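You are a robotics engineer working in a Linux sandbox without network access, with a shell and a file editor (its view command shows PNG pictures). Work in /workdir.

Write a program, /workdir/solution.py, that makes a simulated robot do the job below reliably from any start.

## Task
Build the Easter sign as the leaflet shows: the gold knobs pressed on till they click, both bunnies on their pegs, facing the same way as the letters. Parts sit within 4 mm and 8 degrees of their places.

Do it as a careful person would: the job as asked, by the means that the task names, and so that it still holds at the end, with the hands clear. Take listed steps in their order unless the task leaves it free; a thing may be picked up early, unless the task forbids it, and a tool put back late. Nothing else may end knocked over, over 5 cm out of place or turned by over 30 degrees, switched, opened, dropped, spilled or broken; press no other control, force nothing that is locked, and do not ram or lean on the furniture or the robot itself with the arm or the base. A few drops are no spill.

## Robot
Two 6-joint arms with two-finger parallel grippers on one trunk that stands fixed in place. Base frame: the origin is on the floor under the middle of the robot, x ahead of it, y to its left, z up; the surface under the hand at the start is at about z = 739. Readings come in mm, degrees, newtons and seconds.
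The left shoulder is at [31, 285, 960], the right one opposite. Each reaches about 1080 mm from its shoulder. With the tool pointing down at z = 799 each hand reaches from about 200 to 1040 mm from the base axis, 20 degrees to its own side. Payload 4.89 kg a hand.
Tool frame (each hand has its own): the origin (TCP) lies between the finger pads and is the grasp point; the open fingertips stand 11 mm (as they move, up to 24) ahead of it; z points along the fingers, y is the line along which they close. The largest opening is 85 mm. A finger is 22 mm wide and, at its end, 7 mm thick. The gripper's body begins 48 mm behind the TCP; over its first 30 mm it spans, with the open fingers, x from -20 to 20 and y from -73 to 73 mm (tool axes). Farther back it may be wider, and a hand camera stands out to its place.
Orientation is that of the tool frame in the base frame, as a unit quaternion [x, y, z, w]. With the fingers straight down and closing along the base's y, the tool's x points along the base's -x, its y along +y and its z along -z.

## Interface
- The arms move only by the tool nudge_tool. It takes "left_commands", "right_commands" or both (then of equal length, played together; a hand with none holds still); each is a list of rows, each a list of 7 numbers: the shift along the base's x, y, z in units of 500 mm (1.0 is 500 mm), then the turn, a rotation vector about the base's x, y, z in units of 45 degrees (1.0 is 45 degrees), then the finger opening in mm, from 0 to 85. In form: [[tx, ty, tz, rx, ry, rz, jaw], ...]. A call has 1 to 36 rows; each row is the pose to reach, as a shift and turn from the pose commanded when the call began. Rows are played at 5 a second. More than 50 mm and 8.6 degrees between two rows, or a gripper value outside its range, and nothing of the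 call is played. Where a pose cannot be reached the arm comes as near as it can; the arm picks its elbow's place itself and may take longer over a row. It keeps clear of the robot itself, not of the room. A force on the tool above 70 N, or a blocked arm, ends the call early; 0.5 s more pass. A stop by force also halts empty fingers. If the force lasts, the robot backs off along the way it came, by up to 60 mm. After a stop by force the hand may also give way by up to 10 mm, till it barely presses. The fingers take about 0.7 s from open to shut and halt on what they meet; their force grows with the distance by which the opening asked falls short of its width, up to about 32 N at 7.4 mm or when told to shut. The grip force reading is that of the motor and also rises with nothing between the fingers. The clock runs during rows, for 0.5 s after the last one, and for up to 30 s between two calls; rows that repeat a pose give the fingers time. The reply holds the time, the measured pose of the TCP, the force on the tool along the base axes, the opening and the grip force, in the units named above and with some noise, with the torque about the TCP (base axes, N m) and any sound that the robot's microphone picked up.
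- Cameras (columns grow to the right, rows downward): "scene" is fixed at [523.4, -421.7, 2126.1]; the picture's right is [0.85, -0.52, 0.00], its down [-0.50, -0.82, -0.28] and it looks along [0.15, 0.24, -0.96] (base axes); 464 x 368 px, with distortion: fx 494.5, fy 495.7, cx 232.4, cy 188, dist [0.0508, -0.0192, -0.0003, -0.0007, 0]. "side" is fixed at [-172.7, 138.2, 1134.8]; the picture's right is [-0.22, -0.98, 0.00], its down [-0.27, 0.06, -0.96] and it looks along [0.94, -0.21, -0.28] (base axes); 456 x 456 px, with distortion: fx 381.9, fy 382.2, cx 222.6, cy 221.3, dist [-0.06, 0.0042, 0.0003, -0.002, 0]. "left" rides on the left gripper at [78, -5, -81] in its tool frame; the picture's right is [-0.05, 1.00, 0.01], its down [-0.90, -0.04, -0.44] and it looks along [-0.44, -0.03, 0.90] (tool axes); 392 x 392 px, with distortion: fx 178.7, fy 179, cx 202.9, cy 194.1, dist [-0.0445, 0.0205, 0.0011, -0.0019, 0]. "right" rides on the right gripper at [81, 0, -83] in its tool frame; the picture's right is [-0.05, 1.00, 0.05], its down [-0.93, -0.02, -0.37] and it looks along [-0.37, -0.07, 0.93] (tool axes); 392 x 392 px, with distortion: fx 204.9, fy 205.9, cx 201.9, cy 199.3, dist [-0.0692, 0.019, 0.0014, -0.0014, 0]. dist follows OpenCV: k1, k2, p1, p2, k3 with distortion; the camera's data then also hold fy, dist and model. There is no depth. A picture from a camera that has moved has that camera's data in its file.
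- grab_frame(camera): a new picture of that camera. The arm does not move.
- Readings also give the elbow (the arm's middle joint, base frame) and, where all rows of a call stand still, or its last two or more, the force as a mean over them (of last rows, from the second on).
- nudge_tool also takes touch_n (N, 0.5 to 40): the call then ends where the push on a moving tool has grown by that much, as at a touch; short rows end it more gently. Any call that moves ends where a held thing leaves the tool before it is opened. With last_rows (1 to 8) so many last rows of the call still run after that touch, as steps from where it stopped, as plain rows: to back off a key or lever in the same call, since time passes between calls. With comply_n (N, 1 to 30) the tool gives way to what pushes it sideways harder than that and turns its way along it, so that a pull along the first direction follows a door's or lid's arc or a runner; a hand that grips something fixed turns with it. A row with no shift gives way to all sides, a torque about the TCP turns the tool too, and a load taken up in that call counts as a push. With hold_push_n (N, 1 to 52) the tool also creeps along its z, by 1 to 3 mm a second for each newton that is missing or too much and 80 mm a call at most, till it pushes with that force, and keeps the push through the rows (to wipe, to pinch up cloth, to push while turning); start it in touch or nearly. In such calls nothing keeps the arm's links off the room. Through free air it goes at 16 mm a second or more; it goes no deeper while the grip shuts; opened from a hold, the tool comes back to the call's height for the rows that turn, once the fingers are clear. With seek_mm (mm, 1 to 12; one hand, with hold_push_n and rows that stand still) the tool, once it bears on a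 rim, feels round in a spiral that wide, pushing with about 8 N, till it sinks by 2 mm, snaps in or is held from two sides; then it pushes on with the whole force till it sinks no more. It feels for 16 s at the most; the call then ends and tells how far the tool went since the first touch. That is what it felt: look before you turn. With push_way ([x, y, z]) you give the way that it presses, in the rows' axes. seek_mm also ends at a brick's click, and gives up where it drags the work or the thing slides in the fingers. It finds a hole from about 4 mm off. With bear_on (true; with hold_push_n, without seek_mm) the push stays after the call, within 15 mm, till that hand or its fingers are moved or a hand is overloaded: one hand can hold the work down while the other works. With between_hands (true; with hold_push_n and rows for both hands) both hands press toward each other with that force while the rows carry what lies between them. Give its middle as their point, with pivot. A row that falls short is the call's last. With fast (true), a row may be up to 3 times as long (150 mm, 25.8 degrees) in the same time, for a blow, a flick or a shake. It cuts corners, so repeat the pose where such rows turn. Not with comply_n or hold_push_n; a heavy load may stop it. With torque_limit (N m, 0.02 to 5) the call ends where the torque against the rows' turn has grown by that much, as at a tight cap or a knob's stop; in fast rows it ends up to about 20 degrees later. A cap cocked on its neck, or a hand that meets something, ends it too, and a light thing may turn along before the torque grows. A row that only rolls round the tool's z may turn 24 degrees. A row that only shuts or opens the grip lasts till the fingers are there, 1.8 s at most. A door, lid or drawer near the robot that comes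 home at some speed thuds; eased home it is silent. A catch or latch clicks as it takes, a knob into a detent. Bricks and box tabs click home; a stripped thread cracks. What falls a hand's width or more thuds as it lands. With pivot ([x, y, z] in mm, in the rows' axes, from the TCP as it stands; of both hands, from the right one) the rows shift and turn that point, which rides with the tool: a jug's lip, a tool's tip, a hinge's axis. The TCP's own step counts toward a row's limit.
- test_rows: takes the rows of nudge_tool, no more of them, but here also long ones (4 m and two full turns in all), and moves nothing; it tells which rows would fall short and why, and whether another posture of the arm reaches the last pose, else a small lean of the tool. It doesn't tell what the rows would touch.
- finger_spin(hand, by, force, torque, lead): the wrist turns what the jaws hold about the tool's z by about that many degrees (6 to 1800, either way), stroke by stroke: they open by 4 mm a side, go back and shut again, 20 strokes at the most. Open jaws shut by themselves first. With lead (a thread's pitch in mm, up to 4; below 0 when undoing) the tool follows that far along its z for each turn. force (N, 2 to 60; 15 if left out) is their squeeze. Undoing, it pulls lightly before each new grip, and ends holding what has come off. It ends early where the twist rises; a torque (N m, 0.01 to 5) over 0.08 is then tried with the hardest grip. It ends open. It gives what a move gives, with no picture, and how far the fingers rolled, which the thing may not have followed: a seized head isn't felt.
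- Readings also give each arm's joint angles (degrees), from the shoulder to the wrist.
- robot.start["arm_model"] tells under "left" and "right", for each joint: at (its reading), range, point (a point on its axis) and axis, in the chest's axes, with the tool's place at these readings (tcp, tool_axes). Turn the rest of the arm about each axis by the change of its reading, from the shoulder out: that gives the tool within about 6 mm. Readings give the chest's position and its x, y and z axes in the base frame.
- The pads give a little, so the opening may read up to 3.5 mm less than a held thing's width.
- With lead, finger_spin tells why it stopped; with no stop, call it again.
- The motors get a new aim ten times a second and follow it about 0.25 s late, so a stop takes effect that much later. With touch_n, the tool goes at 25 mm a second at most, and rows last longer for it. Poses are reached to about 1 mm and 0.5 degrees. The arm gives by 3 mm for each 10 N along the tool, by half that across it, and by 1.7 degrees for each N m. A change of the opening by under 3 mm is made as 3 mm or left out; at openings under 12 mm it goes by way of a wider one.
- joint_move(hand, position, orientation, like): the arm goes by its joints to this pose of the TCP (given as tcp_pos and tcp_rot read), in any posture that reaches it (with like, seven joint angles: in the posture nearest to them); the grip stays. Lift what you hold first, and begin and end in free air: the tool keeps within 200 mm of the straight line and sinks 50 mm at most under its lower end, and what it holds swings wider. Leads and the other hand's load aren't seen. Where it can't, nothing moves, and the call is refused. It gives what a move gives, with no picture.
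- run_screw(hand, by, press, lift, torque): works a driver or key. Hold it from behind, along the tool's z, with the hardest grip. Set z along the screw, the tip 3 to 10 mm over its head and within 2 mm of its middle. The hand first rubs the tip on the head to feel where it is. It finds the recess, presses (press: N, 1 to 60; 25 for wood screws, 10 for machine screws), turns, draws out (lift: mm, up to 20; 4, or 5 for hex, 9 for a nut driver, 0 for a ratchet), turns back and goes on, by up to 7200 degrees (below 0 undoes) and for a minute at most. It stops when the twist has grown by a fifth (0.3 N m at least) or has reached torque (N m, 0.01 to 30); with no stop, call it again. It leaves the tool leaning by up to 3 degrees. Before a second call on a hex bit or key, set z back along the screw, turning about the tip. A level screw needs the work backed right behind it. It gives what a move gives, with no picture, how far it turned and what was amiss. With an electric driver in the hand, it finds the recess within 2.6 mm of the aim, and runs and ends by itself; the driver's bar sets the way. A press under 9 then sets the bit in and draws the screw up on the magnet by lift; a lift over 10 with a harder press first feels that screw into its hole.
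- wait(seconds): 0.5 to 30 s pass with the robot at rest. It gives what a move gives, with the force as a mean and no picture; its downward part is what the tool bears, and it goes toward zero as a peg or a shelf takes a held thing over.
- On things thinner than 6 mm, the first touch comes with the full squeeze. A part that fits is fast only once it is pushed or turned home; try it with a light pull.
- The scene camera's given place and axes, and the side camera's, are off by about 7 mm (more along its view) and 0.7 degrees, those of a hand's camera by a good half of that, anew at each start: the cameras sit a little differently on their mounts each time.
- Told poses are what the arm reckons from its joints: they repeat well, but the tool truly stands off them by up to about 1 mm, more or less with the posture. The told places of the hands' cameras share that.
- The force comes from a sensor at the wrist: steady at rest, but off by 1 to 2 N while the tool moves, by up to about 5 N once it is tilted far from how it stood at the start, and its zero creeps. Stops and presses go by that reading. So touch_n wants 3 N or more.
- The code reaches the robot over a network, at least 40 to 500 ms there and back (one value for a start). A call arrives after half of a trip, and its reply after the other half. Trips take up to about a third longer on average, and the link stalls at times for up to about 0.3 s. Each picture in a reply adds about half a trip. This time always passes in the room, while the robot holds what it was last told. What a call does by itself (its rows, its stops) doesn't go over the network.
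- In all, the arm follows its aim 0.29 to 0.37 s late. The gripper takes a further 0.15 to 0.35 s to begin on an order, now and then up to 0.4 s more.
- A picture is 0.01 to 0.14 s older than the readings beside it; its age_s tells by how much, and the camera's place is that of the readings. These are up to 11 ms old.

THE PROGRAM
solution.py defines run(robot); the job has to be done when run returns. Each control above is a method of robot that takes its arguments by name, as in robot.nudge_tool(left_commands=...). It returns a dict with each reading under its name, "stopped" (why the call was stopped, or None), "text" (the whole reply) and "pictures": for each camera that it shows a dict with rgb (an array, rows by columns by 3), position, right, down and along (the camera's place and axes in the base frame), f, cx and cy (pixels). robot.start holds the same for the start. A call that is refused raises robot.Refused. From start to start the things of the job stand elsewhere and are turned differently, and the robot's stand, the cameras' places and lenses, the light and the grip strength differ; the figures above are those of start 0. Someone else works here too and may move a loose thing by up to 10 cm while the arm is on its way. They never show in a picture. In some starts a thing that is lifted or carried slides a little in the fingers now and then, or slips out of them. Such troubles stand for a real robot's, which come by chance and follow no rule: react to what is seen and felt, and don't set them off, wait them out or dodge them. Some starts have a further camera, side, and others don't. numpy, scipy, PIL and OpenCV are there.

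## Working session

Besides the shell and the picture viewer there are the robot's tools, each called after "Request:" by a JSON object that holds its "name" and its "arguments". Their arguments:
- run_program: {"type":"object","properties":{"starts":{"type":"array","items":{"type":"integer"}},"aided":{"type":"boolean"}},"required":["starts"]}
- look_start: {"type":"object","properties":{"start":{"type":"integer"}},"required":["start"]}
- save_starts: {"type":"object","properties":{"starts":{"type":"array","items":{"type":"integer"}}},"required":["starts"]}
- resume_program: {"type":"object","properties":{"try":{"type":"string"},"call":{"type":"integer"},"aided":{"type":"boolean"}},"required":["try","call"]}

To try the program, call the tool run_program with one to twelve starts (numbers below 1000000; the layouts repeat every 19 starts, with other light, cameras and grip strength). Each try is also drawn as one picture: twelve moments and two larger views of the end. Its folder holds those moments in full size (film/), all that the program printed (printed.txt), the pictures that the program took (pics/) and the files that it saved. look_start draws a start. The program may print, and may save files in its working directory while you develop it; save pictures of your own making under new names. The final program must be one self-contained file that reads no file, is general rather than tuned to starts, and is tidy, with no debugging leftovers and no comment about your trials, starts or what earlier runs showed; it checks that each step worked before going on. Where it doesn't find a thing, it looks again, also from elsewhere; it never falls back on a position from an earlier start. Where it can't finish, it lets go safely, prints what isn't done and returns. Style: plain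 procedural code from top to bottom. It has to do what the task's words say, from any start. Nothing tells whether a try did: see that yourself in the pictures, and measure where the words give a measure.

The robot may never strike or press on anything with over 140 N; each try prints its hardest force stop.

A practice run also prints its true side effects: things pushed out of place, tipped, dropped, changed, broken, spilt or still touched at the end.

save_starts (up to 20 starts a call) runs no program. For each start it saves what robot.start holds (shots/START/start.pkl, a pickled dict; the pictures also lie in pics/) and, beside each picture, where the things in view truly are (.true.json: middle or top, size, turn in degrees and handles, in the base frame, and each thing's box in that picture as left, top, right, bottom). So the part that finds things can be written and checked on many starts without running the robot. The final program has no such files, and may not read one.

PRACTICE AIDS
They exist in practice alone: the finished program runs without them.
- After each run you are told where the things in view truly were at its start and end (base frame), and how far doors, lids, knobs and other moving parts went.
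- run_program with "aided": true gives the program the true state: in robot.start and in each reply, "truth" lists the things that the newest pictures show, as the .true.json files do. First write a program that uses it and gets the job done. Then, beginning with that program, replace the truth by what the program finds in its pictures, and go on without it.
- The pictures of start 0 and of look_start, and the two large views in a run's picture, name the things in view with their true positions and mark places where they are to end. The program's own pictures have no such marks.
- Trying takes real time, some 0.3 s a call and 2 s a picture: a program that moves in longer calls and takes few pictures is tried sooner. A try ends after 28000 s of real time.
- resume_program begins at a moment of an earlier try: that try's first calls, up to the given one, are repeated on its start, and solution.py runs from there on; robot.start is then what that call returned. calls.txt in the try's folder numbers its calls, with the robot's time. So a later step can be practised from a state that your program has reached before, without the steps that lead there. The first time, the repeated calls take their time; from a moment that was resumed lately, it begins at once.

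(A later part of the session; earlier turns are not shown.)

```bash
cd /workdir && wc -l src/*.py && ls runs | tail -20 && cat src/h_handle.py
```

```text
  193 src/a_geom.py
  112 src/b_parts.py
  176 src/c_vision.py
  315 src/d_motion.py
  299 src/e_find.py
  167 src/f_setup.py
  128 src/g_plan.py
  309 src/h_handle.py
  133 src/i_run.py
 1832 total
018_start66
018_start68
018_start71
018_start74
019_start0
020_start50
020_start58
020_start60
020_start61
020_start63
020_start65
020_start66
021_start57
021_start58
021_start64
021_start67
021_start69
021_start70
021_start72
021_start73


# ---------------------------------------------------------------- keeping track of parts

def middle_of(part):
    return carry(part.pose, part.shape["middle"])


def look_closely(job, point, hand=None, yaws=(-55, 55), distance=150.0, slant=0.45):
    """Pictures of a point from different sides."""
    hand = hand or HANDS[int(point[0] > 0)]
    if not any(part.hand for part in job.parts):
        set_jaw(job, hand, 85)
    views = []
    for yaw in yaws:
        pose = vantage(job, hand, point, yaw, distance, slant)
        if pose is not None:
            travel(job, hand, pose)
            views.append(photograph(job, hand))
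    return views


def look_at(job, part, hand=None):
    """Close pictures of a part; of the rail from end to end, of a loose knob from all round."""
    if part.kind == "rail":
        return [view for x, yaw in ((-100, -30), (0, 0), (100, 30))
                for view in look_closely(job, carry(part.pose, (x, 0, 4)), hand, [yaw])]
    if part.kind == "knob" and part.pose[2, 3] < 40:
        return look_closely(job, middle_of(part), hand, (-135, -45, 45, 135), 115, 0.8)
    if part.kind == "picket":
        return look_closely(job, middle_of(part), hand, (-60, 35), 165, 0.65)
    return look_closely(job, middle_of(part), hand)


def missing(job):
    return [part for part in job.parts if part.pose is None and part.hand is None]


def find_missing(job):
    """Looks for lost parts where they were last glimpsed, then over the whole table from new angles."""
    for k, (offset, yaw) in enumerate((((0, 0), 0), ((70, 60), 60), ((-40, -50), -60))):
        for part in missing(job) * 2:
            if part.pose is None and part.hint is not None:
                views, part.hint = look_closely(job, part.hint, None, (yaw - 80, yaw, yaw + 80), 190), None
                review(job, views, tumbled=True)
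        if missing(job):
            review(job, [view for hand in HANDS for view in survey(job, hand, offset, yaw)], tumbled=k > 0)


def has_slid(job, views):
    """Whether the base or the mat has left its place: then the edges that run one way no longer fit."""
    for (name, pose), axis in itertools.product((("base", np.eye(4)), ("mat", job.mat)), (0, 1)):
        shape = job.shapes[name]
        borne, length = edge_support(some_edges(shape, abs(shape["along"][:, axis]) > 0.99), pose, views, 1.2)
        print("   slid", name, axis, round(borne), round(length)) if borne < 0.47 * length - 7 else 0  # DEV
        if borne < 0.47 * length - 7:
            return True
    return False


def follow_bench(job, hand):
    """Finds the base and the mat again after they have slid. What stands on them has gone along."""
    def found(name, pose):
        starts = [pose @ shift(x, y) for x in (-12, 0, 12) for y in (-12, 0, 12)] + [spot @ pose for spot in spots]
        poses = [fit(job.shapes[name], start, views, [20, 20, 0, 0, 0, 5], (8, 5, 3, 2, 1, 1)) for start in starts]
        return max(poses, key=lambda slide: edge_score(job.shapes[name], slide, views))

    side, spots = -1 if hand == "left" else 1, []
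    views = [view for x in (0, 200) for view in look_closely(job, np.array([side * x, -40, 0]), hand, (-40, 40), 300, 0.3)]
    for view in views:
        view.update(camera=eye_pose(job, view), screens=())
        spots.append(job.stand[hand] @ spot_base(view, inverse(job.stand[hand]), 380, 3, range(-20, 21, 2), [job.scale])[1])
    back, mat = inverse(found("base", np.eye(4))), found("mat", job.mat)
    print("bench", P6(inverse(back)), P6(mat))  # DEV
    for part in job.parts:
        if part.pose is not None and (abs(middle_of(part)[:2]) > BASE_PLATE[-1, :2] * job.scale).any():
            part.pose = back @ mat @ inverse(job.mat) @ part.pose
    job.stand = {name: back @ stand for name, stand in job.stand.items()}
    job.mount, job.mat, job.table, job.leaflet = dict(job.stand), back @ mat, back @ job.table, back @ job.leaflet
    job.screens = furnish(job)


def locate(job, part, hand=None):
    """Measures a part from close by. True if it is about where it was thought to be."""
    before = middle_of(part)
    views = look_at(job, part, hand)
    if has_slid(job, screened(job, views, None)):
        follow_bench(job, views[0]["hand"])
        views = look_at(job, part, hand)
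    review(job, views, part)
    found = part.pose is not None and np.linalg.norm(middle_of(part) - before) < 15
    find_missing(job)
    return found and part.pose is not None


def shows_unmoved(job, part, views):
    """False if the views that should show the part don't."""
    views = showing(screened(job, views, part), part.shape, part.pose, least=0.2)
    pose = fit(part.shape, part.pose, views, [0.5] * 6)
    print("   still", part.name, len(views), round(edge_score(part.shape, pose, views), 2), np.round(apart(pose, part.pose), 1))  # DEV
    return not views or edge_score(part.shape, pose, views) > (0.27 if part.kind == "bunny" else 0.42)


# ---------------------------------------------------------------- picking and putting

def holding(job, part):
    return opening(job, part.hand) > part.width - 2.5 and SLIPPED not in (job.reply["stopped"] or "")


def bring(job, part, corners, **manner):
    """Moves a held part, and raises if it has slipped from its grip. True if nothing ended the move early."""
    whole = drive(job, part.hand, corners, **manner)
    if not holding(job, part):
        raise RuntimeError("the %s has slipped" % part.name)
    return whole


def over(part, pose, height):
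    """The tool's pose that holds the part at some height over a pose."""
    return moved(pose @ inverse(part.held), height * UP)


def height_over(job, part, pose):
    return tool(job, part.hand)[2, 3] - over(part, pose, 0)[2, 3]


def let_go(job, hand, jaw):
    """Opens the fingers and draws them straight up."""
    drive(job, hand, [], jaw=jaw, rest=0)
    for part in job.parts:
        if part.hand == hand:
            part.pose, part.hand = tool(job, hand) @ part.held, None
    rise(job, hand, 60)


def draw_out(job, part, start):
    """Lifts a part that has just been gripped. Where it binds in its holder, a slight twist works it loose."""
    in_fence = part.kind == "picket" and lean(start) < 45 and abs(start[0, 3]) < POST_X[1]
    skew = (np.degrees(np.arctan2(start[1, 0], start[0, 0])) + 45) % 90 - 45
    square = -skew if part.kind == "post" and abs(skew) + lean(start) < 12 else 0.0
    for angle in (square, square + 2.5, square - 2.5):
        pose = start @ turn(z=angle)
        if angle:
            bring(job, part, [over(part, pose, 0)], stride=2, swing=2, rest=0)
        if bring(job, part, [over(part, pose, 100 if in_fence else 40)], stride=5, touch_n=6):
            return True
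    bring(job, part, [over(part, start, 0)], stride=2, swing=2)
    return False


def pick(job, part, move, wary):
    """Takes a part and lifts it clear. True if the fingers closed on it squarely."""
    hand, pose = move.hand, move.start @ move.grasp
    above = carry(part.pose, part.shape["corners"])[:, 2].max() + 45 - pose[2, 3]
    job.tried.append(pose)
    set_jaw(job, hand, move.jaws[0])
    travel(job, hand, moved(pose, above * UP))
    if wary and not shows_unmoved(job, part, [photograph(job, hand)]):
        return False
    unloaded = force(job, hand)
    if not drive(job, hand, [pose], stride=5, touch_n=6):
        rise(job, hand, 1.2)
    there = tool(job, hand)[2, 3] < pose[2, 3] + 4 and (not wary or shows_unmoved(job, part, [photograph(job, hand)]))
    if there:
        drive(job, hand, [], jaw=0, rest=0)
    print("   gap", round(opening(job, hand) - move.width, 1), force(job, hand) - unloaded, P6(inverse(pose) @ tool(job, hand)))  # DEV
    askew = np.linalg.norm((force(job, hand) - unloaded)[:2]) > (4.5 if wary else 9)
    if not there or askew or not max(2, move.width - 5) < opening(job, hand) < move.width + 3:
        let_go(job, hand, move.jaws[0])
        return False
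    way, rotation = difference(np.eye(4), inverse(tool(job, hand)) @ pose)
    part.held = shift(way[0], 0, way[2]) @ turn(y=rotation[1]) @ inverse(move.grasp)
    part.pose, part.hand, part.width = None, hand, opening(job, hand)
    if not draw_out(job, part, tool(job, hand) @ part.held):
        let_go(job, hand, move.jaws[0])
        return False
    job.tried.pop()
    return True


def check_hold(job, part, felt=False):
    """Measures anew where the part sits between the pads; felt tells that a touch has just settled its height.

    One picture says little about distance, so a shift along the line of sight counts only where it is plain.
    Gives the views.
    """
    views = screened(job, [photograph(job, part.hand)], part)
    wrist = views[0]["tool"]
    believed = wrist @ part.held
    middle = carry(part.held, part.shape["middle"])
    unsure = wrist[2, :3] if felt else middle - job.eye[part.hand][:3, 3]
    about = wrist @ shift(*middle) @ turn(y=np.degrees(np.arctan2(unsure[0], unsure[2])))
    angles = (0,) if part.kind == "knob" else (0, -7, 7)

    def best_fit(starts, depth, swing):
        poses = [fit(part.shape, about @ shift(x, 0, z) @ turn(y=angle) @ inverse(about) @ believed, views,
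                     [1, 0.3, depth, 0.1, swing, 0.1], about=about) for x, z, angle in starts]
        return max(((edge_score(part.shape, pose, views) - 0.008 * sum(apart(pose, believed)), pose) for pose in poses),
                   key=lambda item: item[0])

    plain = best_fit([(x, 0, 0) for x in (0, -3, 3, -6, 6)], 0, 0)
    free = best_fit(itertools.product((0, -5, 5), (0,) if felt else (0, -6, 6), angles), 1.5 * (not felt), len(angles) > 1)
    way, angle = apart(plain[1] @ shift(*part.shape["middle"]), free[1] @ shift(*part.shape["middle"]))
    score, pose = free if part.kind != "knob" and free[0] > plain[0] + 0.06 and (way > 4.5 or angle > 3) else plain
    print("   hold", len(LOG) - 1, [(round(float(s), 2), P6(inverse(wrist @ shift(*middle)) @ p @ inverse(part.held) @ shift(*middle))[[0, 1, 2, 4]].round(1).tolist()) for s, p in (plain, free)], score == free[0])  # DEV
    if score > 0.35:
        part.held = inverse(wrist) @ pose
        part.held[1, 3] += middle[1] - carry(part.held, part.shape["middle"])[1]
    views[0]["screens"] = views[0]["screens"] + [(part.shape, wrist @ part.held)]
    return views


def hover(job, part, pose, height):
    """Carries the held part to some height over a pose and checks the hold. Gives the views from there."""
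    travel(job, part.hand, over(part, pose, height))
    if not holding(job, part):
        raise RuntimeError("the %s has slipped" % part.name)
    return check_hold(job, part)


def set_down(job, part, pose, jaw):
    hover(job, part, pose, HOVER)
    bring(job, part, [over(part, pose, DROOP), over(part, pose, -40)], stride=3, touch_n=4)
    let_go(job, part.hand, jaw)
    part.staged += 1


def insert(job, part, goal):
    """Lowers the held part into its seat, feeling for it where the part lands on the rim. True once it is in."""
    hand, entry = part.hand, ENTRY.get(part.kind, SLOT_DEPTH) * job.scale
    if has_slid(job, hover(job, part, goal, entry + HOVER)):
        follow_bench(job, hand)
        hover(job, part, goal, entry + HOVER)
    across = unit(tool(job, hand)[:3, 1] * (1, 1, 0))
    offsets = ((0, 0), (0, 0), (2, 0), (-2, 0), (0, 1.8), (0, -1.8), (4, 0), (-4, 0))
    for x, y in offsets[:2 + 2 * part.staged] if part.kind == "knob" else offsets:
        aim = moved(goal, x * np.cross(UP, across) + y * across)
        bring(job, part, [over(part, aim, entry + 16), over(part, aim, -10)], stride=3, touch_n=7)
        short = height_over(job, part, goal)
        print("   short", abs(x) + abs(y), P6(inverse(goal) @ tool(job, hand) @ part.held), force(job, hand))  # DEV
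        if short < 0.72 * entry:
            if short > 2.5 and part.kind != "knob":
                bring(job, part, [over(part, aim, -15)], stride=2, touch_n=15)
                print("   firm", height_over(job, part, goal))  # DEV
            return True
        bring(job, part, [moved(tool(job, hand), DROOP * UP)], stride=5, rest=0)
        if short < entry + HOVER:
            part.held = moved(part.held, tool(job, hand)[2, :3] * (entry - short))
            check_hold(job, part, felt=True)
    return False


def push_home(job, hand, forces):
    """Presses straight down, harder and harder, till there has been a click."""
    for newtons in forces:
        if not job.clicks:
            drive(job, hand, [], rest=5, hold_push_n=newtons, push_way=[0, 0, -1])
            print("   push", newtons, P6(tool(job, hand)), force(job, hand))  # DEV


def press_knob(job, part, hand):
    """Presses a knob that sits on its dowel with the closed fingertips."""
    top = middle_of(part) + 11 * job.scale * UP
    poses = [shift(*top) @ pointing(bearing(job, hand, top), tilt) @ shift(z=-tip_reach(0)) for tilt in (0, 8, 15)]
    pose = next((pose for pose in poses if posture(job, hand, moved(pose, 60 * UP)) is not None), poses[-1])
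    set_jaw(job, hand, 0)
    travel(job, hand, moved(pose, 50 * UP))
    drive(job, hand, [moved(pose, -6 * UP)], stride=5, touch_n=5)
    push_home(job, hand, (20, 35, 52))
    rise(job, hand, 50)


def put_aside(job, part):
    """Sets a held part down on a clear spot of the mat, right below it if there is one."""
    pose = levelled(part.shape, tool(job, part.hand) @ part.held)
    below = moved(pose, (MAT_Z * job.scale - carry(pose, part.shape["corners"])[:, 2].min()) * UP)
    bare = (clearance(skin([part.shape["bulk"]], 5), below, upstanding(job, part)) > 5
            and (abs(carry(inverse(job.mat), below[:3, 3]) / job.scale - MAT.mean(0)) < (500, 165, 99)).all())
    balls, around = gripper_skin(min(85, round(part.width + 12))), obstacles(job)
    for spot in [below] * bool(bare) + set_downs(job, part, pose, (0, -30, 30, -90, 90, 180)):
        if leeway(job, part.hand, [over(part, spot, height) for height in (6, 60)], balls, around) > 0:
            try:
                return set_down(job, part, spot, part.width + 12)
            except RuntimeError:
                if not holding(job, part) or job.reply["stopped"]:
                    raise
    raise RuntimeError("no room to set the %s down" % part.name)


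def recover(job):
    """Leaves the hands empty and raised. A part that has slipped may still hang in the fingers by its top."""
    for part in [part for part in job.parts if part.hand]:
        hand = part.hand
        drive(job, hand, [], rest=4)
        if opening(job, hand) > 2 and not holding(job, part):
            top = carry(tool(job, hand) @ part.held, part.shape["corners"])[:, 2].max()
            tips = carry(tool(job, hand), tip_reach(part.width) * UP)[2]
            part.held = moved(part.held, tool(job, hand)[2, :3] * min(0, tips + 15 - top))
            part.width = opening(job, hand)
        try:
            if opening(job, hand) > 2:
                put_aside(job, part)
        except (RuntimeError, job.robot.Refused):
            if opening(job, hand) > 2:
                drive(job, hand, [moved(tool(job, hand), -(tool(job, hand)[2, 3] + 25) * UP)], stride=5, touch_n=4)
                let_go(job, hand, part.width + 12)
        if part.hand:
            part.hint, part.hand = tool(job, hand)[:3, 3] * (1, 1, 0), None
            rise(job, hand, max(0.0, 160 - tool(job, hand)[2, 3]))
```

```bash
cd /workdir && cat src/i_run.py src/d_motion.py
```

```text
# ---------------------------------------------------------------- the job

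def is_at(part, goal):
    """Whether the part sits at a place, with a margin against the task's 4 mm and 8 degrees.

    A bunny's round outline tells its height less well than its other measures.
    """
    if part.pose is None:
        return False
    count = SYMMETRY.get(part.kind, 1)
    turned = min(apart(part.pose @ turn(z=360 * k / count), goal)[1] for k in range(count))
    off = (middle_of(part) - carry(goal, part.shape["middle"])) * (1, 1, 0.65 if part.kind == "bunny" else 1)
    return np.linalg.norm(off) < 3 and (turned < 6.5 or part.kind == "knob")


def list_steps(job, letters, bunnies):
    """The leaflet's steps, each a list of places with the name of the part that goes there."""
    def place(name, x, y, z, yaw=0.0):
        return SimpleNamespace(name=name, goal=shift(*np.multiply((x, y, z), job.scale)) @ turn(z=yaw), tries=0)

    return [[place("post", x, FENCE_Y, -SLOT_DEPTH) for x in POST_X],
            [place("rail", 0, FENCE_Y, RAIL_Z)],
            [place("knob", x, FENCE_Y, KNOB_Z) for x in POST_X],
            [place("picket", x, FENCE_Y, -SLOT_DEPTH) for x in PICKET_X],
            [place(name, x, LETTER_Y, -SLOT_DEPTH) for name, x in zip(letters, LETTER_X)],
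            [place(name, *peg, BUNNY_YAW) for name, peg in zip(bunnies, PEGS)]]


def vacant(job, places):
    return [place for place in places if not any(part.place is place for part in job.parts)]


def choose(job, places):
    """The place to fill next, a part for it and its first move. Parts that are hard to get at wait for the others."""
    options = []
    for place in places:
        loose = [part for part in job.parts if part.name == place.name and part.place is None and part.pose is not None]
        for part in sorted(loose, key=lambda part: apart(part.pose, place.goal)[0]):
            move = plan(job, part, place.goal)
            options.append((move.cost if move else 999, place.tries, place, part, move))
            if move and move.cost < 60 and place.tries < 3:
                return options[-1][2:]
    return min(options, key=lambda option: option[0] + 30 * option[1])[2:]


def install(job, place, part, hand):
    """One try at bringing a part to its place, or nearer to it.

    A knob counts as placed once it has clicked on its dowel, any other part once pictures show it there.
    """
    if not locate(job, part, hand):
        return
    hand, job.clicks = hand or HANDS[int(place.goal[0, 3] > 0)], 0
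    if not is_at(part, place.goal):
        move = plan(job, part, place.goal, (hand,)) or plan(job, part, place.goal)
        if move is None:
            raise RuntimeError("no way to grasp the %s" % part.name)
        print(part.name, move.hand, round(move.cost), move.final, P6(part.pose), "#", len(LOG))  # DEV
        hand = move.hand
        if not pick(job, part, move, wary=part.misses % 3 < 2):
            part.misses += 1
            return
        if not move.final:
            set_down(job, part, move.end, move.jaws[1])
            return
        job.clicks = 0
        if not insert(job, part, move.end):
            put_aside(job, part)
            raise RuntimeError("the %s didn't go in" % part.name)
        if part.kind == "knob":
            push_home(job, hand, (22,))
        let_go(job, hand, move.jaws[1])
        if part.kind != "knob" or not job.clicks:
            locate(job, part, hand)
        print("   =>", part.pose is not None and P6(inverse(move.end) @ part.pose), is_at(part, place.goal))  # DEV
    if part.kind == "knob" and not job.clicks and is_at(part, place.goal):
        press_knob(job, part, hand)
    if part.kind == "knob" and job.clicks:
        part.pose, part.place = place.goal, place
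    elif is_at(part, place.goal) and (part.kind != "knob" or place.tries > 3):
        part.place = place


def inspect(job):
    """Looks the sign over; a part that has left its place counts as loose again. The knobs lock the fence's frame."""
    views = [view for x, yaws in ((-110, (-50, 20)), (110, (-20, 50)))
             for view in look_closely(job, np.array([x, 0.0, 30.0]), None, yaws, 170, 0.7)]
    for part in job.parts:
        if part.place and part.kind not in ("post", "rail", "knob") and not shows_unmoved(job, part, views):
            place, part.place = part.place, None
            locate(job, part)
            if is_at(part, place.goal):
                part.place = place


def build(job):
    """Fills the places step by step, until a last look finds none empty or one of them can't be filled."""
    checked = True
    while True:
        try:
            find_missing(job)
            places = next((vacant(job, step) for step in job.steps if vacant(job, step)), None)
            if not places and not checked:
                checked = True
                inspect(job)
                continue
            if not places or missing(job) or max(place.tries for place in places) > 12:
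                return
            place, part, move = choose(job, places)
            place.tries, checked = place.tries + 1, False
            install(job, place, part, move and move.hand)
        except (RuntimeError, job.robot.Refused) as trouble:
            print("Trouble:", trouble)
            recover(job)
            job.troubles += 1
            if job.troubles > 20:
                return


def run(robot):
    job = new_job(robot)
    try:
        views = get_acquainted(job)
        job.steps = list_steps(job, *read_leaflet(job, views))
        review(job, views)
        build(job)
        park(job, job.busy or "right")
    except (RuntimeError, robot.Refused) as trouble:
        print("Stopped:", trouble)
    left = [place.name for step in job.steps for place in vacant(job, step)]
    print("The sign is built." if job.steps and not left else "Not done: " + (", ".join(left) or "the whole sign"))


# ---------------------------------------------------------------- reach and clearance

# The trunk, the other arm's shoulder and its parked hand, as opposite corners in the base frame, for the left arm.
OWN_BODY = np.array([[(-200, -650, 0), (160, 650, 805)], [(-200, -650, 0), (200, -210, 1500)],
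                     [(-200, -650, 1100), (400, -250, 1800)]])


def pointing(yaw=0.0, tilt=0.0):
    """Fingers down with the camera toward the reader, tilted away from the camera, then turned."""
    return turn(z=yaw) @ turn(x=tilt) @ frame([[0, -1, 0], [-1, 0, 0], [0, 0, -1]], (0, 0, 0))


def shoulder(job, hand):
    return carry(job.mount[hand], (60, 420 if hand == "left" else -420, 960))


def bearing(job, hand, point):
    """The yaw at which the hand looks away from its shoulder."""
    way = point - shoulder(job, hand)
    return np.degrees(np.arctan2(-way[0], way[1])) + (10 if hand == "left" else -10)


def posture(job, hand, pose, margin=1):
    """Balls (x, y, z, radius) that cover the arm for a pose of the tool, or None if it is out of reach.

    Poses to stop at keep a margin from the joints' limits, so that there is always a way on from them.
    """
    side = 1 if hand == "left" else -1
    root, ahead = shoulder(job, hand), pose[:3, 2]
    wrist = pose[:3, 3] - 242 * ahead - root
    if np.hypot(*wrist[:2]) < 245 + 10 * margin:
        return None
    heading = np.arctan2(wrist[1], wrist[0]) + side * np.arcsin(134 / np.hypot(*wrist[:2]))
    out, across = turn(z=np.degrees(heading))[:3, :2].T
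    link = unit(np.cross(ahead, across))
    bend = wrist - 100 * link
    span = np.hypot(bend @ out, bend[2])
    if (abs(span - 498) > 312 - 5 * margin or abs(side * ahead @ across + 0.03) > 0.88 - 0.02 * margin
            or pose[:3, 0] @ link > 0.978 - 0.02 * margin):
        return None
    pitch = np.arctan2(bend @ out, bend[2]) - np.arccos((425 ** 2 + span ** 2 - 392 ** 2) / (850 * span))
    elbow, end = 425 * (np.sin(pitch) * out + np.cos(pitch) * UP), bend + side * 127 * across
    balls = [(elbow, 72), ((elbow + end) / 2, 52), (elbow * 0.25 + end * 0.75, 52), (end, 83), (bend, 64),
             ((bend + end) / 2, 52), (wrist, 64), (wrist + 50 * ahead, 50), (wrist + 90 * ahead, 50)]
    balls = np.array([[*(root + middle), radius] for middle, radius in balls])
    middles = carry(inverse(job.mount[hand]), balls[:, None, :3]) * (1, side, 1)
    gaps = np.linalg.norm(middles - np.clip(middles, OWN_BODY[:, 0], OWN_BODY[:, 1]), axis=2) - balls[:, 3:]
    return balls if gaps.min() > 5 * margin else None


def skin(pieces, spacing, padding=0.0):
    """Small balls along the edges and over the faces of pieces."""
    balls = []
    for piece in pieces:
        for a, b, c in piece[ConvexHull(piece).simplices]:
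            count = int(np.linalg.norm([a - b, b - c, c - a], axis=1).max() / spacing) + 1
            balls += [a + ((b - a) * i + (c - a) * k) / count for i in range(count + 1) for k in range(count + 1 - i)]
    balls = np.array(balls)
    balls = np.vstack([balls[np.unique(np.round(balls / spacing), axis=0, return_index=True)[1]], *pieces])
    return np.c_[balls, np.full(len(balls), padding)]


@functools.lru_cache(maxsize=None)
def gripper_skin(jaw):
    pieces = gripper_pieces(jaw)
    return np.vstack([skin(pieces[:4], 4), skin(pieces[4:12], 7), skin(pieces[12:], 14, 3)])


def obstacle(corners):
    return np.unique(ConvexHull(corners).equations.round(4), axis=0), corners.min(0), corners.max(0)


def obstacles(job, but=None):
    """The room's fixtures, the parts whose place is known, and the space in which a lost one may stand."""
    found = list(job.fixtures)
    for part in job.parts:
        if part.pose is not None and part is not but:
            found.append(obstacle(carry(part.pose, part.shape["bulk"])))
        if part.hint is not None:
            found.append(obstacle(box(-70, 70, -70, 70, MAT_Z, part.shape["corners"][:, 2].max()) + part.hint * (1, 1, 0)))
    return found


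def clearance(balls, pose, around, enough=30.0):
    points, radii = carry(pose, balls[:, :3]), balls[:, 3]
    low, high = points.min(0) - radii.max(), points.max(0) + radii.max()
    for planes, least, most in around:
        if (least - high).max() < enough and (low - most).max() < enough:
            enough = min(enough, ((planes[:, :3] @ points.T + planes[:, 3:]).max(0) - radii).min())
    return enough


def leeway(job, hand, poses, balls, around, least=0.0, margin=1):
    """The smallest gap that the hand's balls keep over some poses; below zero also if the arm can't get there."""
    for pose in poses:
        arm = posture(job, hand, pose, margin)
        if arm is None or clearance(arm, np.eye(4), around, 1.0) < 0:
            return -99.0
    gap = 30.0
    for pose in poses:
        gap = clearance(balls, pose, around, gap)
        if gap < least:
            break
    return gap


def route(job, hand, start, goal, balls, gap):
    """Corners of a short free way, by places over both its ends and over the mat. None if there is none."""
    around, rises = obstacles(job), (0, 30, 60, 100, 150, 220)
    nodes = [moved(pose, rise * UP) for pose in (start, goal) for rise in rises]
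    for point in itertools.product((-330, -110, 110, 330), (-190, -50), (140, 250)):
        nodes += [shift(*point) @ pointing(bearing(job, hand, np.array(point)) + roll) for roll in (-90, 0, 90)]
    places, axes = np.array(nodes)[:, :3, 3], np.array(nodes)[:, :3, :3].reshape(-1, 9)
    lengths = 30 + np.linalg.norm(places[:, None] - places, axis=2) + 60 * np.arccos(np.clip(axes @ axes.T / 2 - 0.5, -1, 1))
    roomy = [leeway(job, hand, [node], balls, around, gap, 0) >= gap for node in nodes]

    @functools.lru_cache(maxsize=None)
    def free(a, b):
        if a // len(rises) == b // len(rises) < 2:
            return leeway(job, hand, steps(nodes[a], nodes[b], 12, 8), balls, around * (a // len(rises)), 0, 0) > 0
        return roomy[a] and roomy[b] and leeway(job, hand, steps(nodes[a], nodes[b], 1.5 * gap, 0.8 * gap),
                                                balls, around, gap, 0) >= gap

    while True:
        onward = dijkstra(lengths, indices=len(rises), return_predecessors=True)[1]
        path = [0]
        while onward[path[-1]] >= 0:
            path.append(onward[path[-1]])
        barred = [(a, b) for a, b in zip(path, path[1:]) if not free(a, b)]
        if not barred:
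            return [nodes[k] for k in path[1:]] or None
        for a, b in barred:
            lengths[b, a] = 0


# ---------------------------------------------------------------- moving and looking

DROOP, HOVER = 20.0, 24.0
SLIPPED = "left the tool"


def told_tool(job, hand):
    return frame(Rotation.from_quat(job.reply[hand + "_tcp_rot"]).as_matrix(), job.reply[hand + "_tcp_pos"])


def tool(job, hand):
    return job.mount[hand] @ told_tool(job, hand)


def opening(job, hand):
    return float(job.reply[hand + "_finger_gap"])


def force(job, hand):
    return job.mount[hand][:3, :3] @ job.reply.get(hand + "_mean force", job.reply[hand + "_wrist_force"])


def listen(job):
    """A knob snaps as it goes on its dowel, and pops if it comes off."""
    job.clicks += "snap" in job.reply["text"] or "click" in job.reply["text"]
    for part in job.parts:
        if part.kind == "knob" and "pop" in job.reply["text"]:
            part.place = None


def drive(job, hand, corners, jaw=None, stride=35.0, swing=8.0, rest=2, **stops):
    """Takes the tool through some poses. True if nothing ended that early.

    Rows count from the pose that was last commanded, so job.aim keeps track of that one.
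    """
    job.jaw[hand] = float(job.jaw[hand] if jaw is None else np.clip(jaw, 0, 85))
    start = job.mount[hand] @ job.aim[hand]
    poses = []
    for a, b in zip([start] + corners, corners):
        if max(apart(a, b)) > 0.01:
            leg = steps(a, b, stride, swing)
            poses += leg[:-1] + steps(([a] + leg)[-2], b, stride / 2, swing / 2)
    poses = (poses or [start]) + (poses or [start])[-1:] * rest
    whole = True
    while poses and whole:
        rows = []
        while poses and len(rows) < 36 and apart(start, poses[0])[1] < 165:
            way, rotation = np.array(difference(start, poses[0])) @ job.mount[hand][:3, :3]
            rows.append([*(way / 500).tolist(), *(rotation / 45).tolist(), job.jaw[hand]])
            last = poses.pop(0)
        job.reply = job.robot.nudge_tool(**{hand + "_commands": rows}, **stops)
        whole = not job.reply["stopped"] and "out of reach" not in job.reply["text"]
        listen(job)
        line = unit(difference(start, last)[0])
        if not whole:
            last = moved(last, line * (difference(last, tool(job, hand))[0] @ line))
        way, rotation = difference(last, tool(job, hand))
        slack = 1.2 + (0.8 if whole else 0.3) * np.linalg.norm(force(job, hand))
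        start = moved(last, way * (1 if np.linalg.norm(way) > slack else 0.1),
                      rotation * (1 if np.linalg.norm(rotation) > slack else 0.1))
        job.aim[hand] = inverse(job.mount[hand]) @ start
    return whole


def rise(job, hand, by, stride=10.0):
    drive(job, hand, [moved(tool(job, hand), by * UP)], stride=stride, rest=0)


def set_jaw(job, hand, jaw):
    """Changes the opening of empty fingers, at a height where they have room for that."""
    if jaw != job.jaw[hand]:
        swept = np.vstack([gripper_skin(round(gap)) for gap in np.linspace(job.jaw[hand], jaw, 4)])
        here, around = tool(job, hand), obstacles(job)
        lift = next((lift for lift in (0, 20, 40, 80) if clearance(swept, moved(here, lift * UP), around) > 6), 120)
        if lift:
            rise(job, hand, lift, 20)
        drive(job, hand, [], jaw=jaw, rest=0)


def hand_balls(job, hand, pose):
    """The gripper and what it holds, which may have slid down between the fingers."""
    loads = [carry(part.held, part.shape["bulk"]) for part in job.parts if part.hand == hand]
    return np.vstack([gripper_skin(round(opening(job, hand)))]
                     + [skin([np.vstack([load, load - DROOP * pose[2, :3]])], 5) for load in loads])


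def travel(job, hand, goal):
    """Goes to a pose through free air, with the other arm out of the way."""
    if job.busy not in (None, hand):
        park(job, job.busy)
    job.busy = hand
    start, balls = tool(job, hand), hand_balls(job, hand, goal)
    wide = route(job, hand, start, goal, balls, 10)
    path = wide or route(job, hand, start, goal, balls, 4)
    pace = {} if wide else {"stride": 10, "swing": 4}
    if not path or not drive(job, hand, path, **pace) or max(apart(tool(job, hand), goal)) > 5:
        reason = (job.reply["stopped"] or "it fell short") if path else "there is no free way"
        if SLIPPED not in reason:
            job.tried.append(goal)
        raise RuntimeError("the %s hand was held up: %s" % (hand, reason))


def park(job, hand):
    side = 1 if hand == "left" else -1
    job.busy = hand
    for y in (340, 280, 220):
        pose = job.mount[hand] @ shift(350, side * y, 1130) @ turn(y=180)
        if leeway(job, hand, [pose], gripper_skin(84), job.fixtures) > 0:
            travel(job, hand, pose)
            break
    job.busy = None


def eye_pose(job, view):
    hand = view["hand"]
    return job.stand[hand] @ view["told"] @ inverse(job.told_eye[hand]) @ job.eye[hand]


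def aim_view(job, view):
    """Sets a hand view's place from the calibration, trued up on the bench, and masks the gripper in it."""
    hand = view["hand"]
    view["camera"] = eye_pose(job, view)
    view["hidden"] = grow(silhouette(view, gripper_pieces(view["jaw"])[:13], inverse(job.eye[hand])), 3)
    view["cast"], drift = job.cast[hand], np.eye(4)
    if job.screens:
        wrist = view["camera"] @ inverse(job.eye[hand])
        view["screens"] = [(part.shape, wrist @ part.held if part.hand else part.pose) for part in job.parts
                           if part.hand == hand or part.pose is not None]
        drift = fit(*job.screens[0], [view], [0.3, 0.3, 0.3, 0.05, 0.05, 0.05], (1.5, 1, 1), shift(*wrist[:2, 3]))
    job.mount[hand] = inverse(drift) @ job.stand[hand]
    view["camera"] = inverse(drift) @ view["camera"]
    view["tool"] = view["camera"] @ inverse(job.eye[hand])
    view["paper"] = grow(silhouette(view, [LEAFLET], inverse(view["camera"]) @ job.leaflet), 2)
    return view


def photograph(job, hand):
    """A picture from a hand that has come to rest."""
    for _ in range(3):
        view = make_view(job.robot.grab_frame(camera=hand)["pictures"][hand])
        view.update(hand=hand, jaw=opening(job, hand), told_eye=inverse(told_tool(job, hand)) @ view["told"])
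        if apart(view["told_eye"], job.told_eye[hand])[0] < 0.6:
            break
        drive(job, hand, [])
    return aim_view(job, view)


def much_like(poses, other):
    """Whether poses of the tool are about the same as another one, but for their height."""
    return np.abs((poses - other)[..., :2, :] * (40, 40, 40, 1)).max(axis=(-2, -1)) < 15


def vantage(job, hand, aim, yaw, distance, slant, lowest=-20.0):
    """A free pose from which the hand's camera looks down on a point, leaning no more than it must."""
    around = obstacles(job)
    heading, balls = bearing(job, hand, aim), hand_balls(job, hand, pointing())
    choices = itertools.product((0, 12, 24, 36, 48), (0, 20, 45, 80, 130), (0, -50, 50), (0, -25, 25))
    for tilt, back, aside, roll in sorted(choices, key=lambda c: c[0] + c[1] / 2 + abs(c[2]) / 20 + abs(c[3]) / 2):
        far = distance + back
        pose = (shift(*aim) @ turn(z=heading + aside) @ turn(x=tilt) @ pointing(yaw + roll - heading - aside)
                @ shift(slant * far - 80, 0, 82 - far))
        if (pose[2, 3] > lowest and not any(much_like(pose, tried) for tried in job.tried)
                and leeway(job, hand, [pose], balls, around, 15) >= 15):
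            return pose
    return None


def survey(job, hand, offset=(0.0, 0.0), yaw=0.0, distance=290.0):
    """Pictures of the hand's half of the table."""
    set_jaw(job, hand, 85)
    views = []
    for x, y in ((90, -190), (250, -190), (410, -190), (410, -20), (410, 150), (270, 150), (250, -20), (90, 0)):
        aim = np.array([(x + offset[0]) * (-1 if hand == "left" else 1), y + offset[1], -20])
        pose = vantage(job, hand, aim, yaw, distance, 0.2, 140)
        if pose is not None:
            travel(job, hand, pose)
            views.append(photograph(job, hand))
    return views
```

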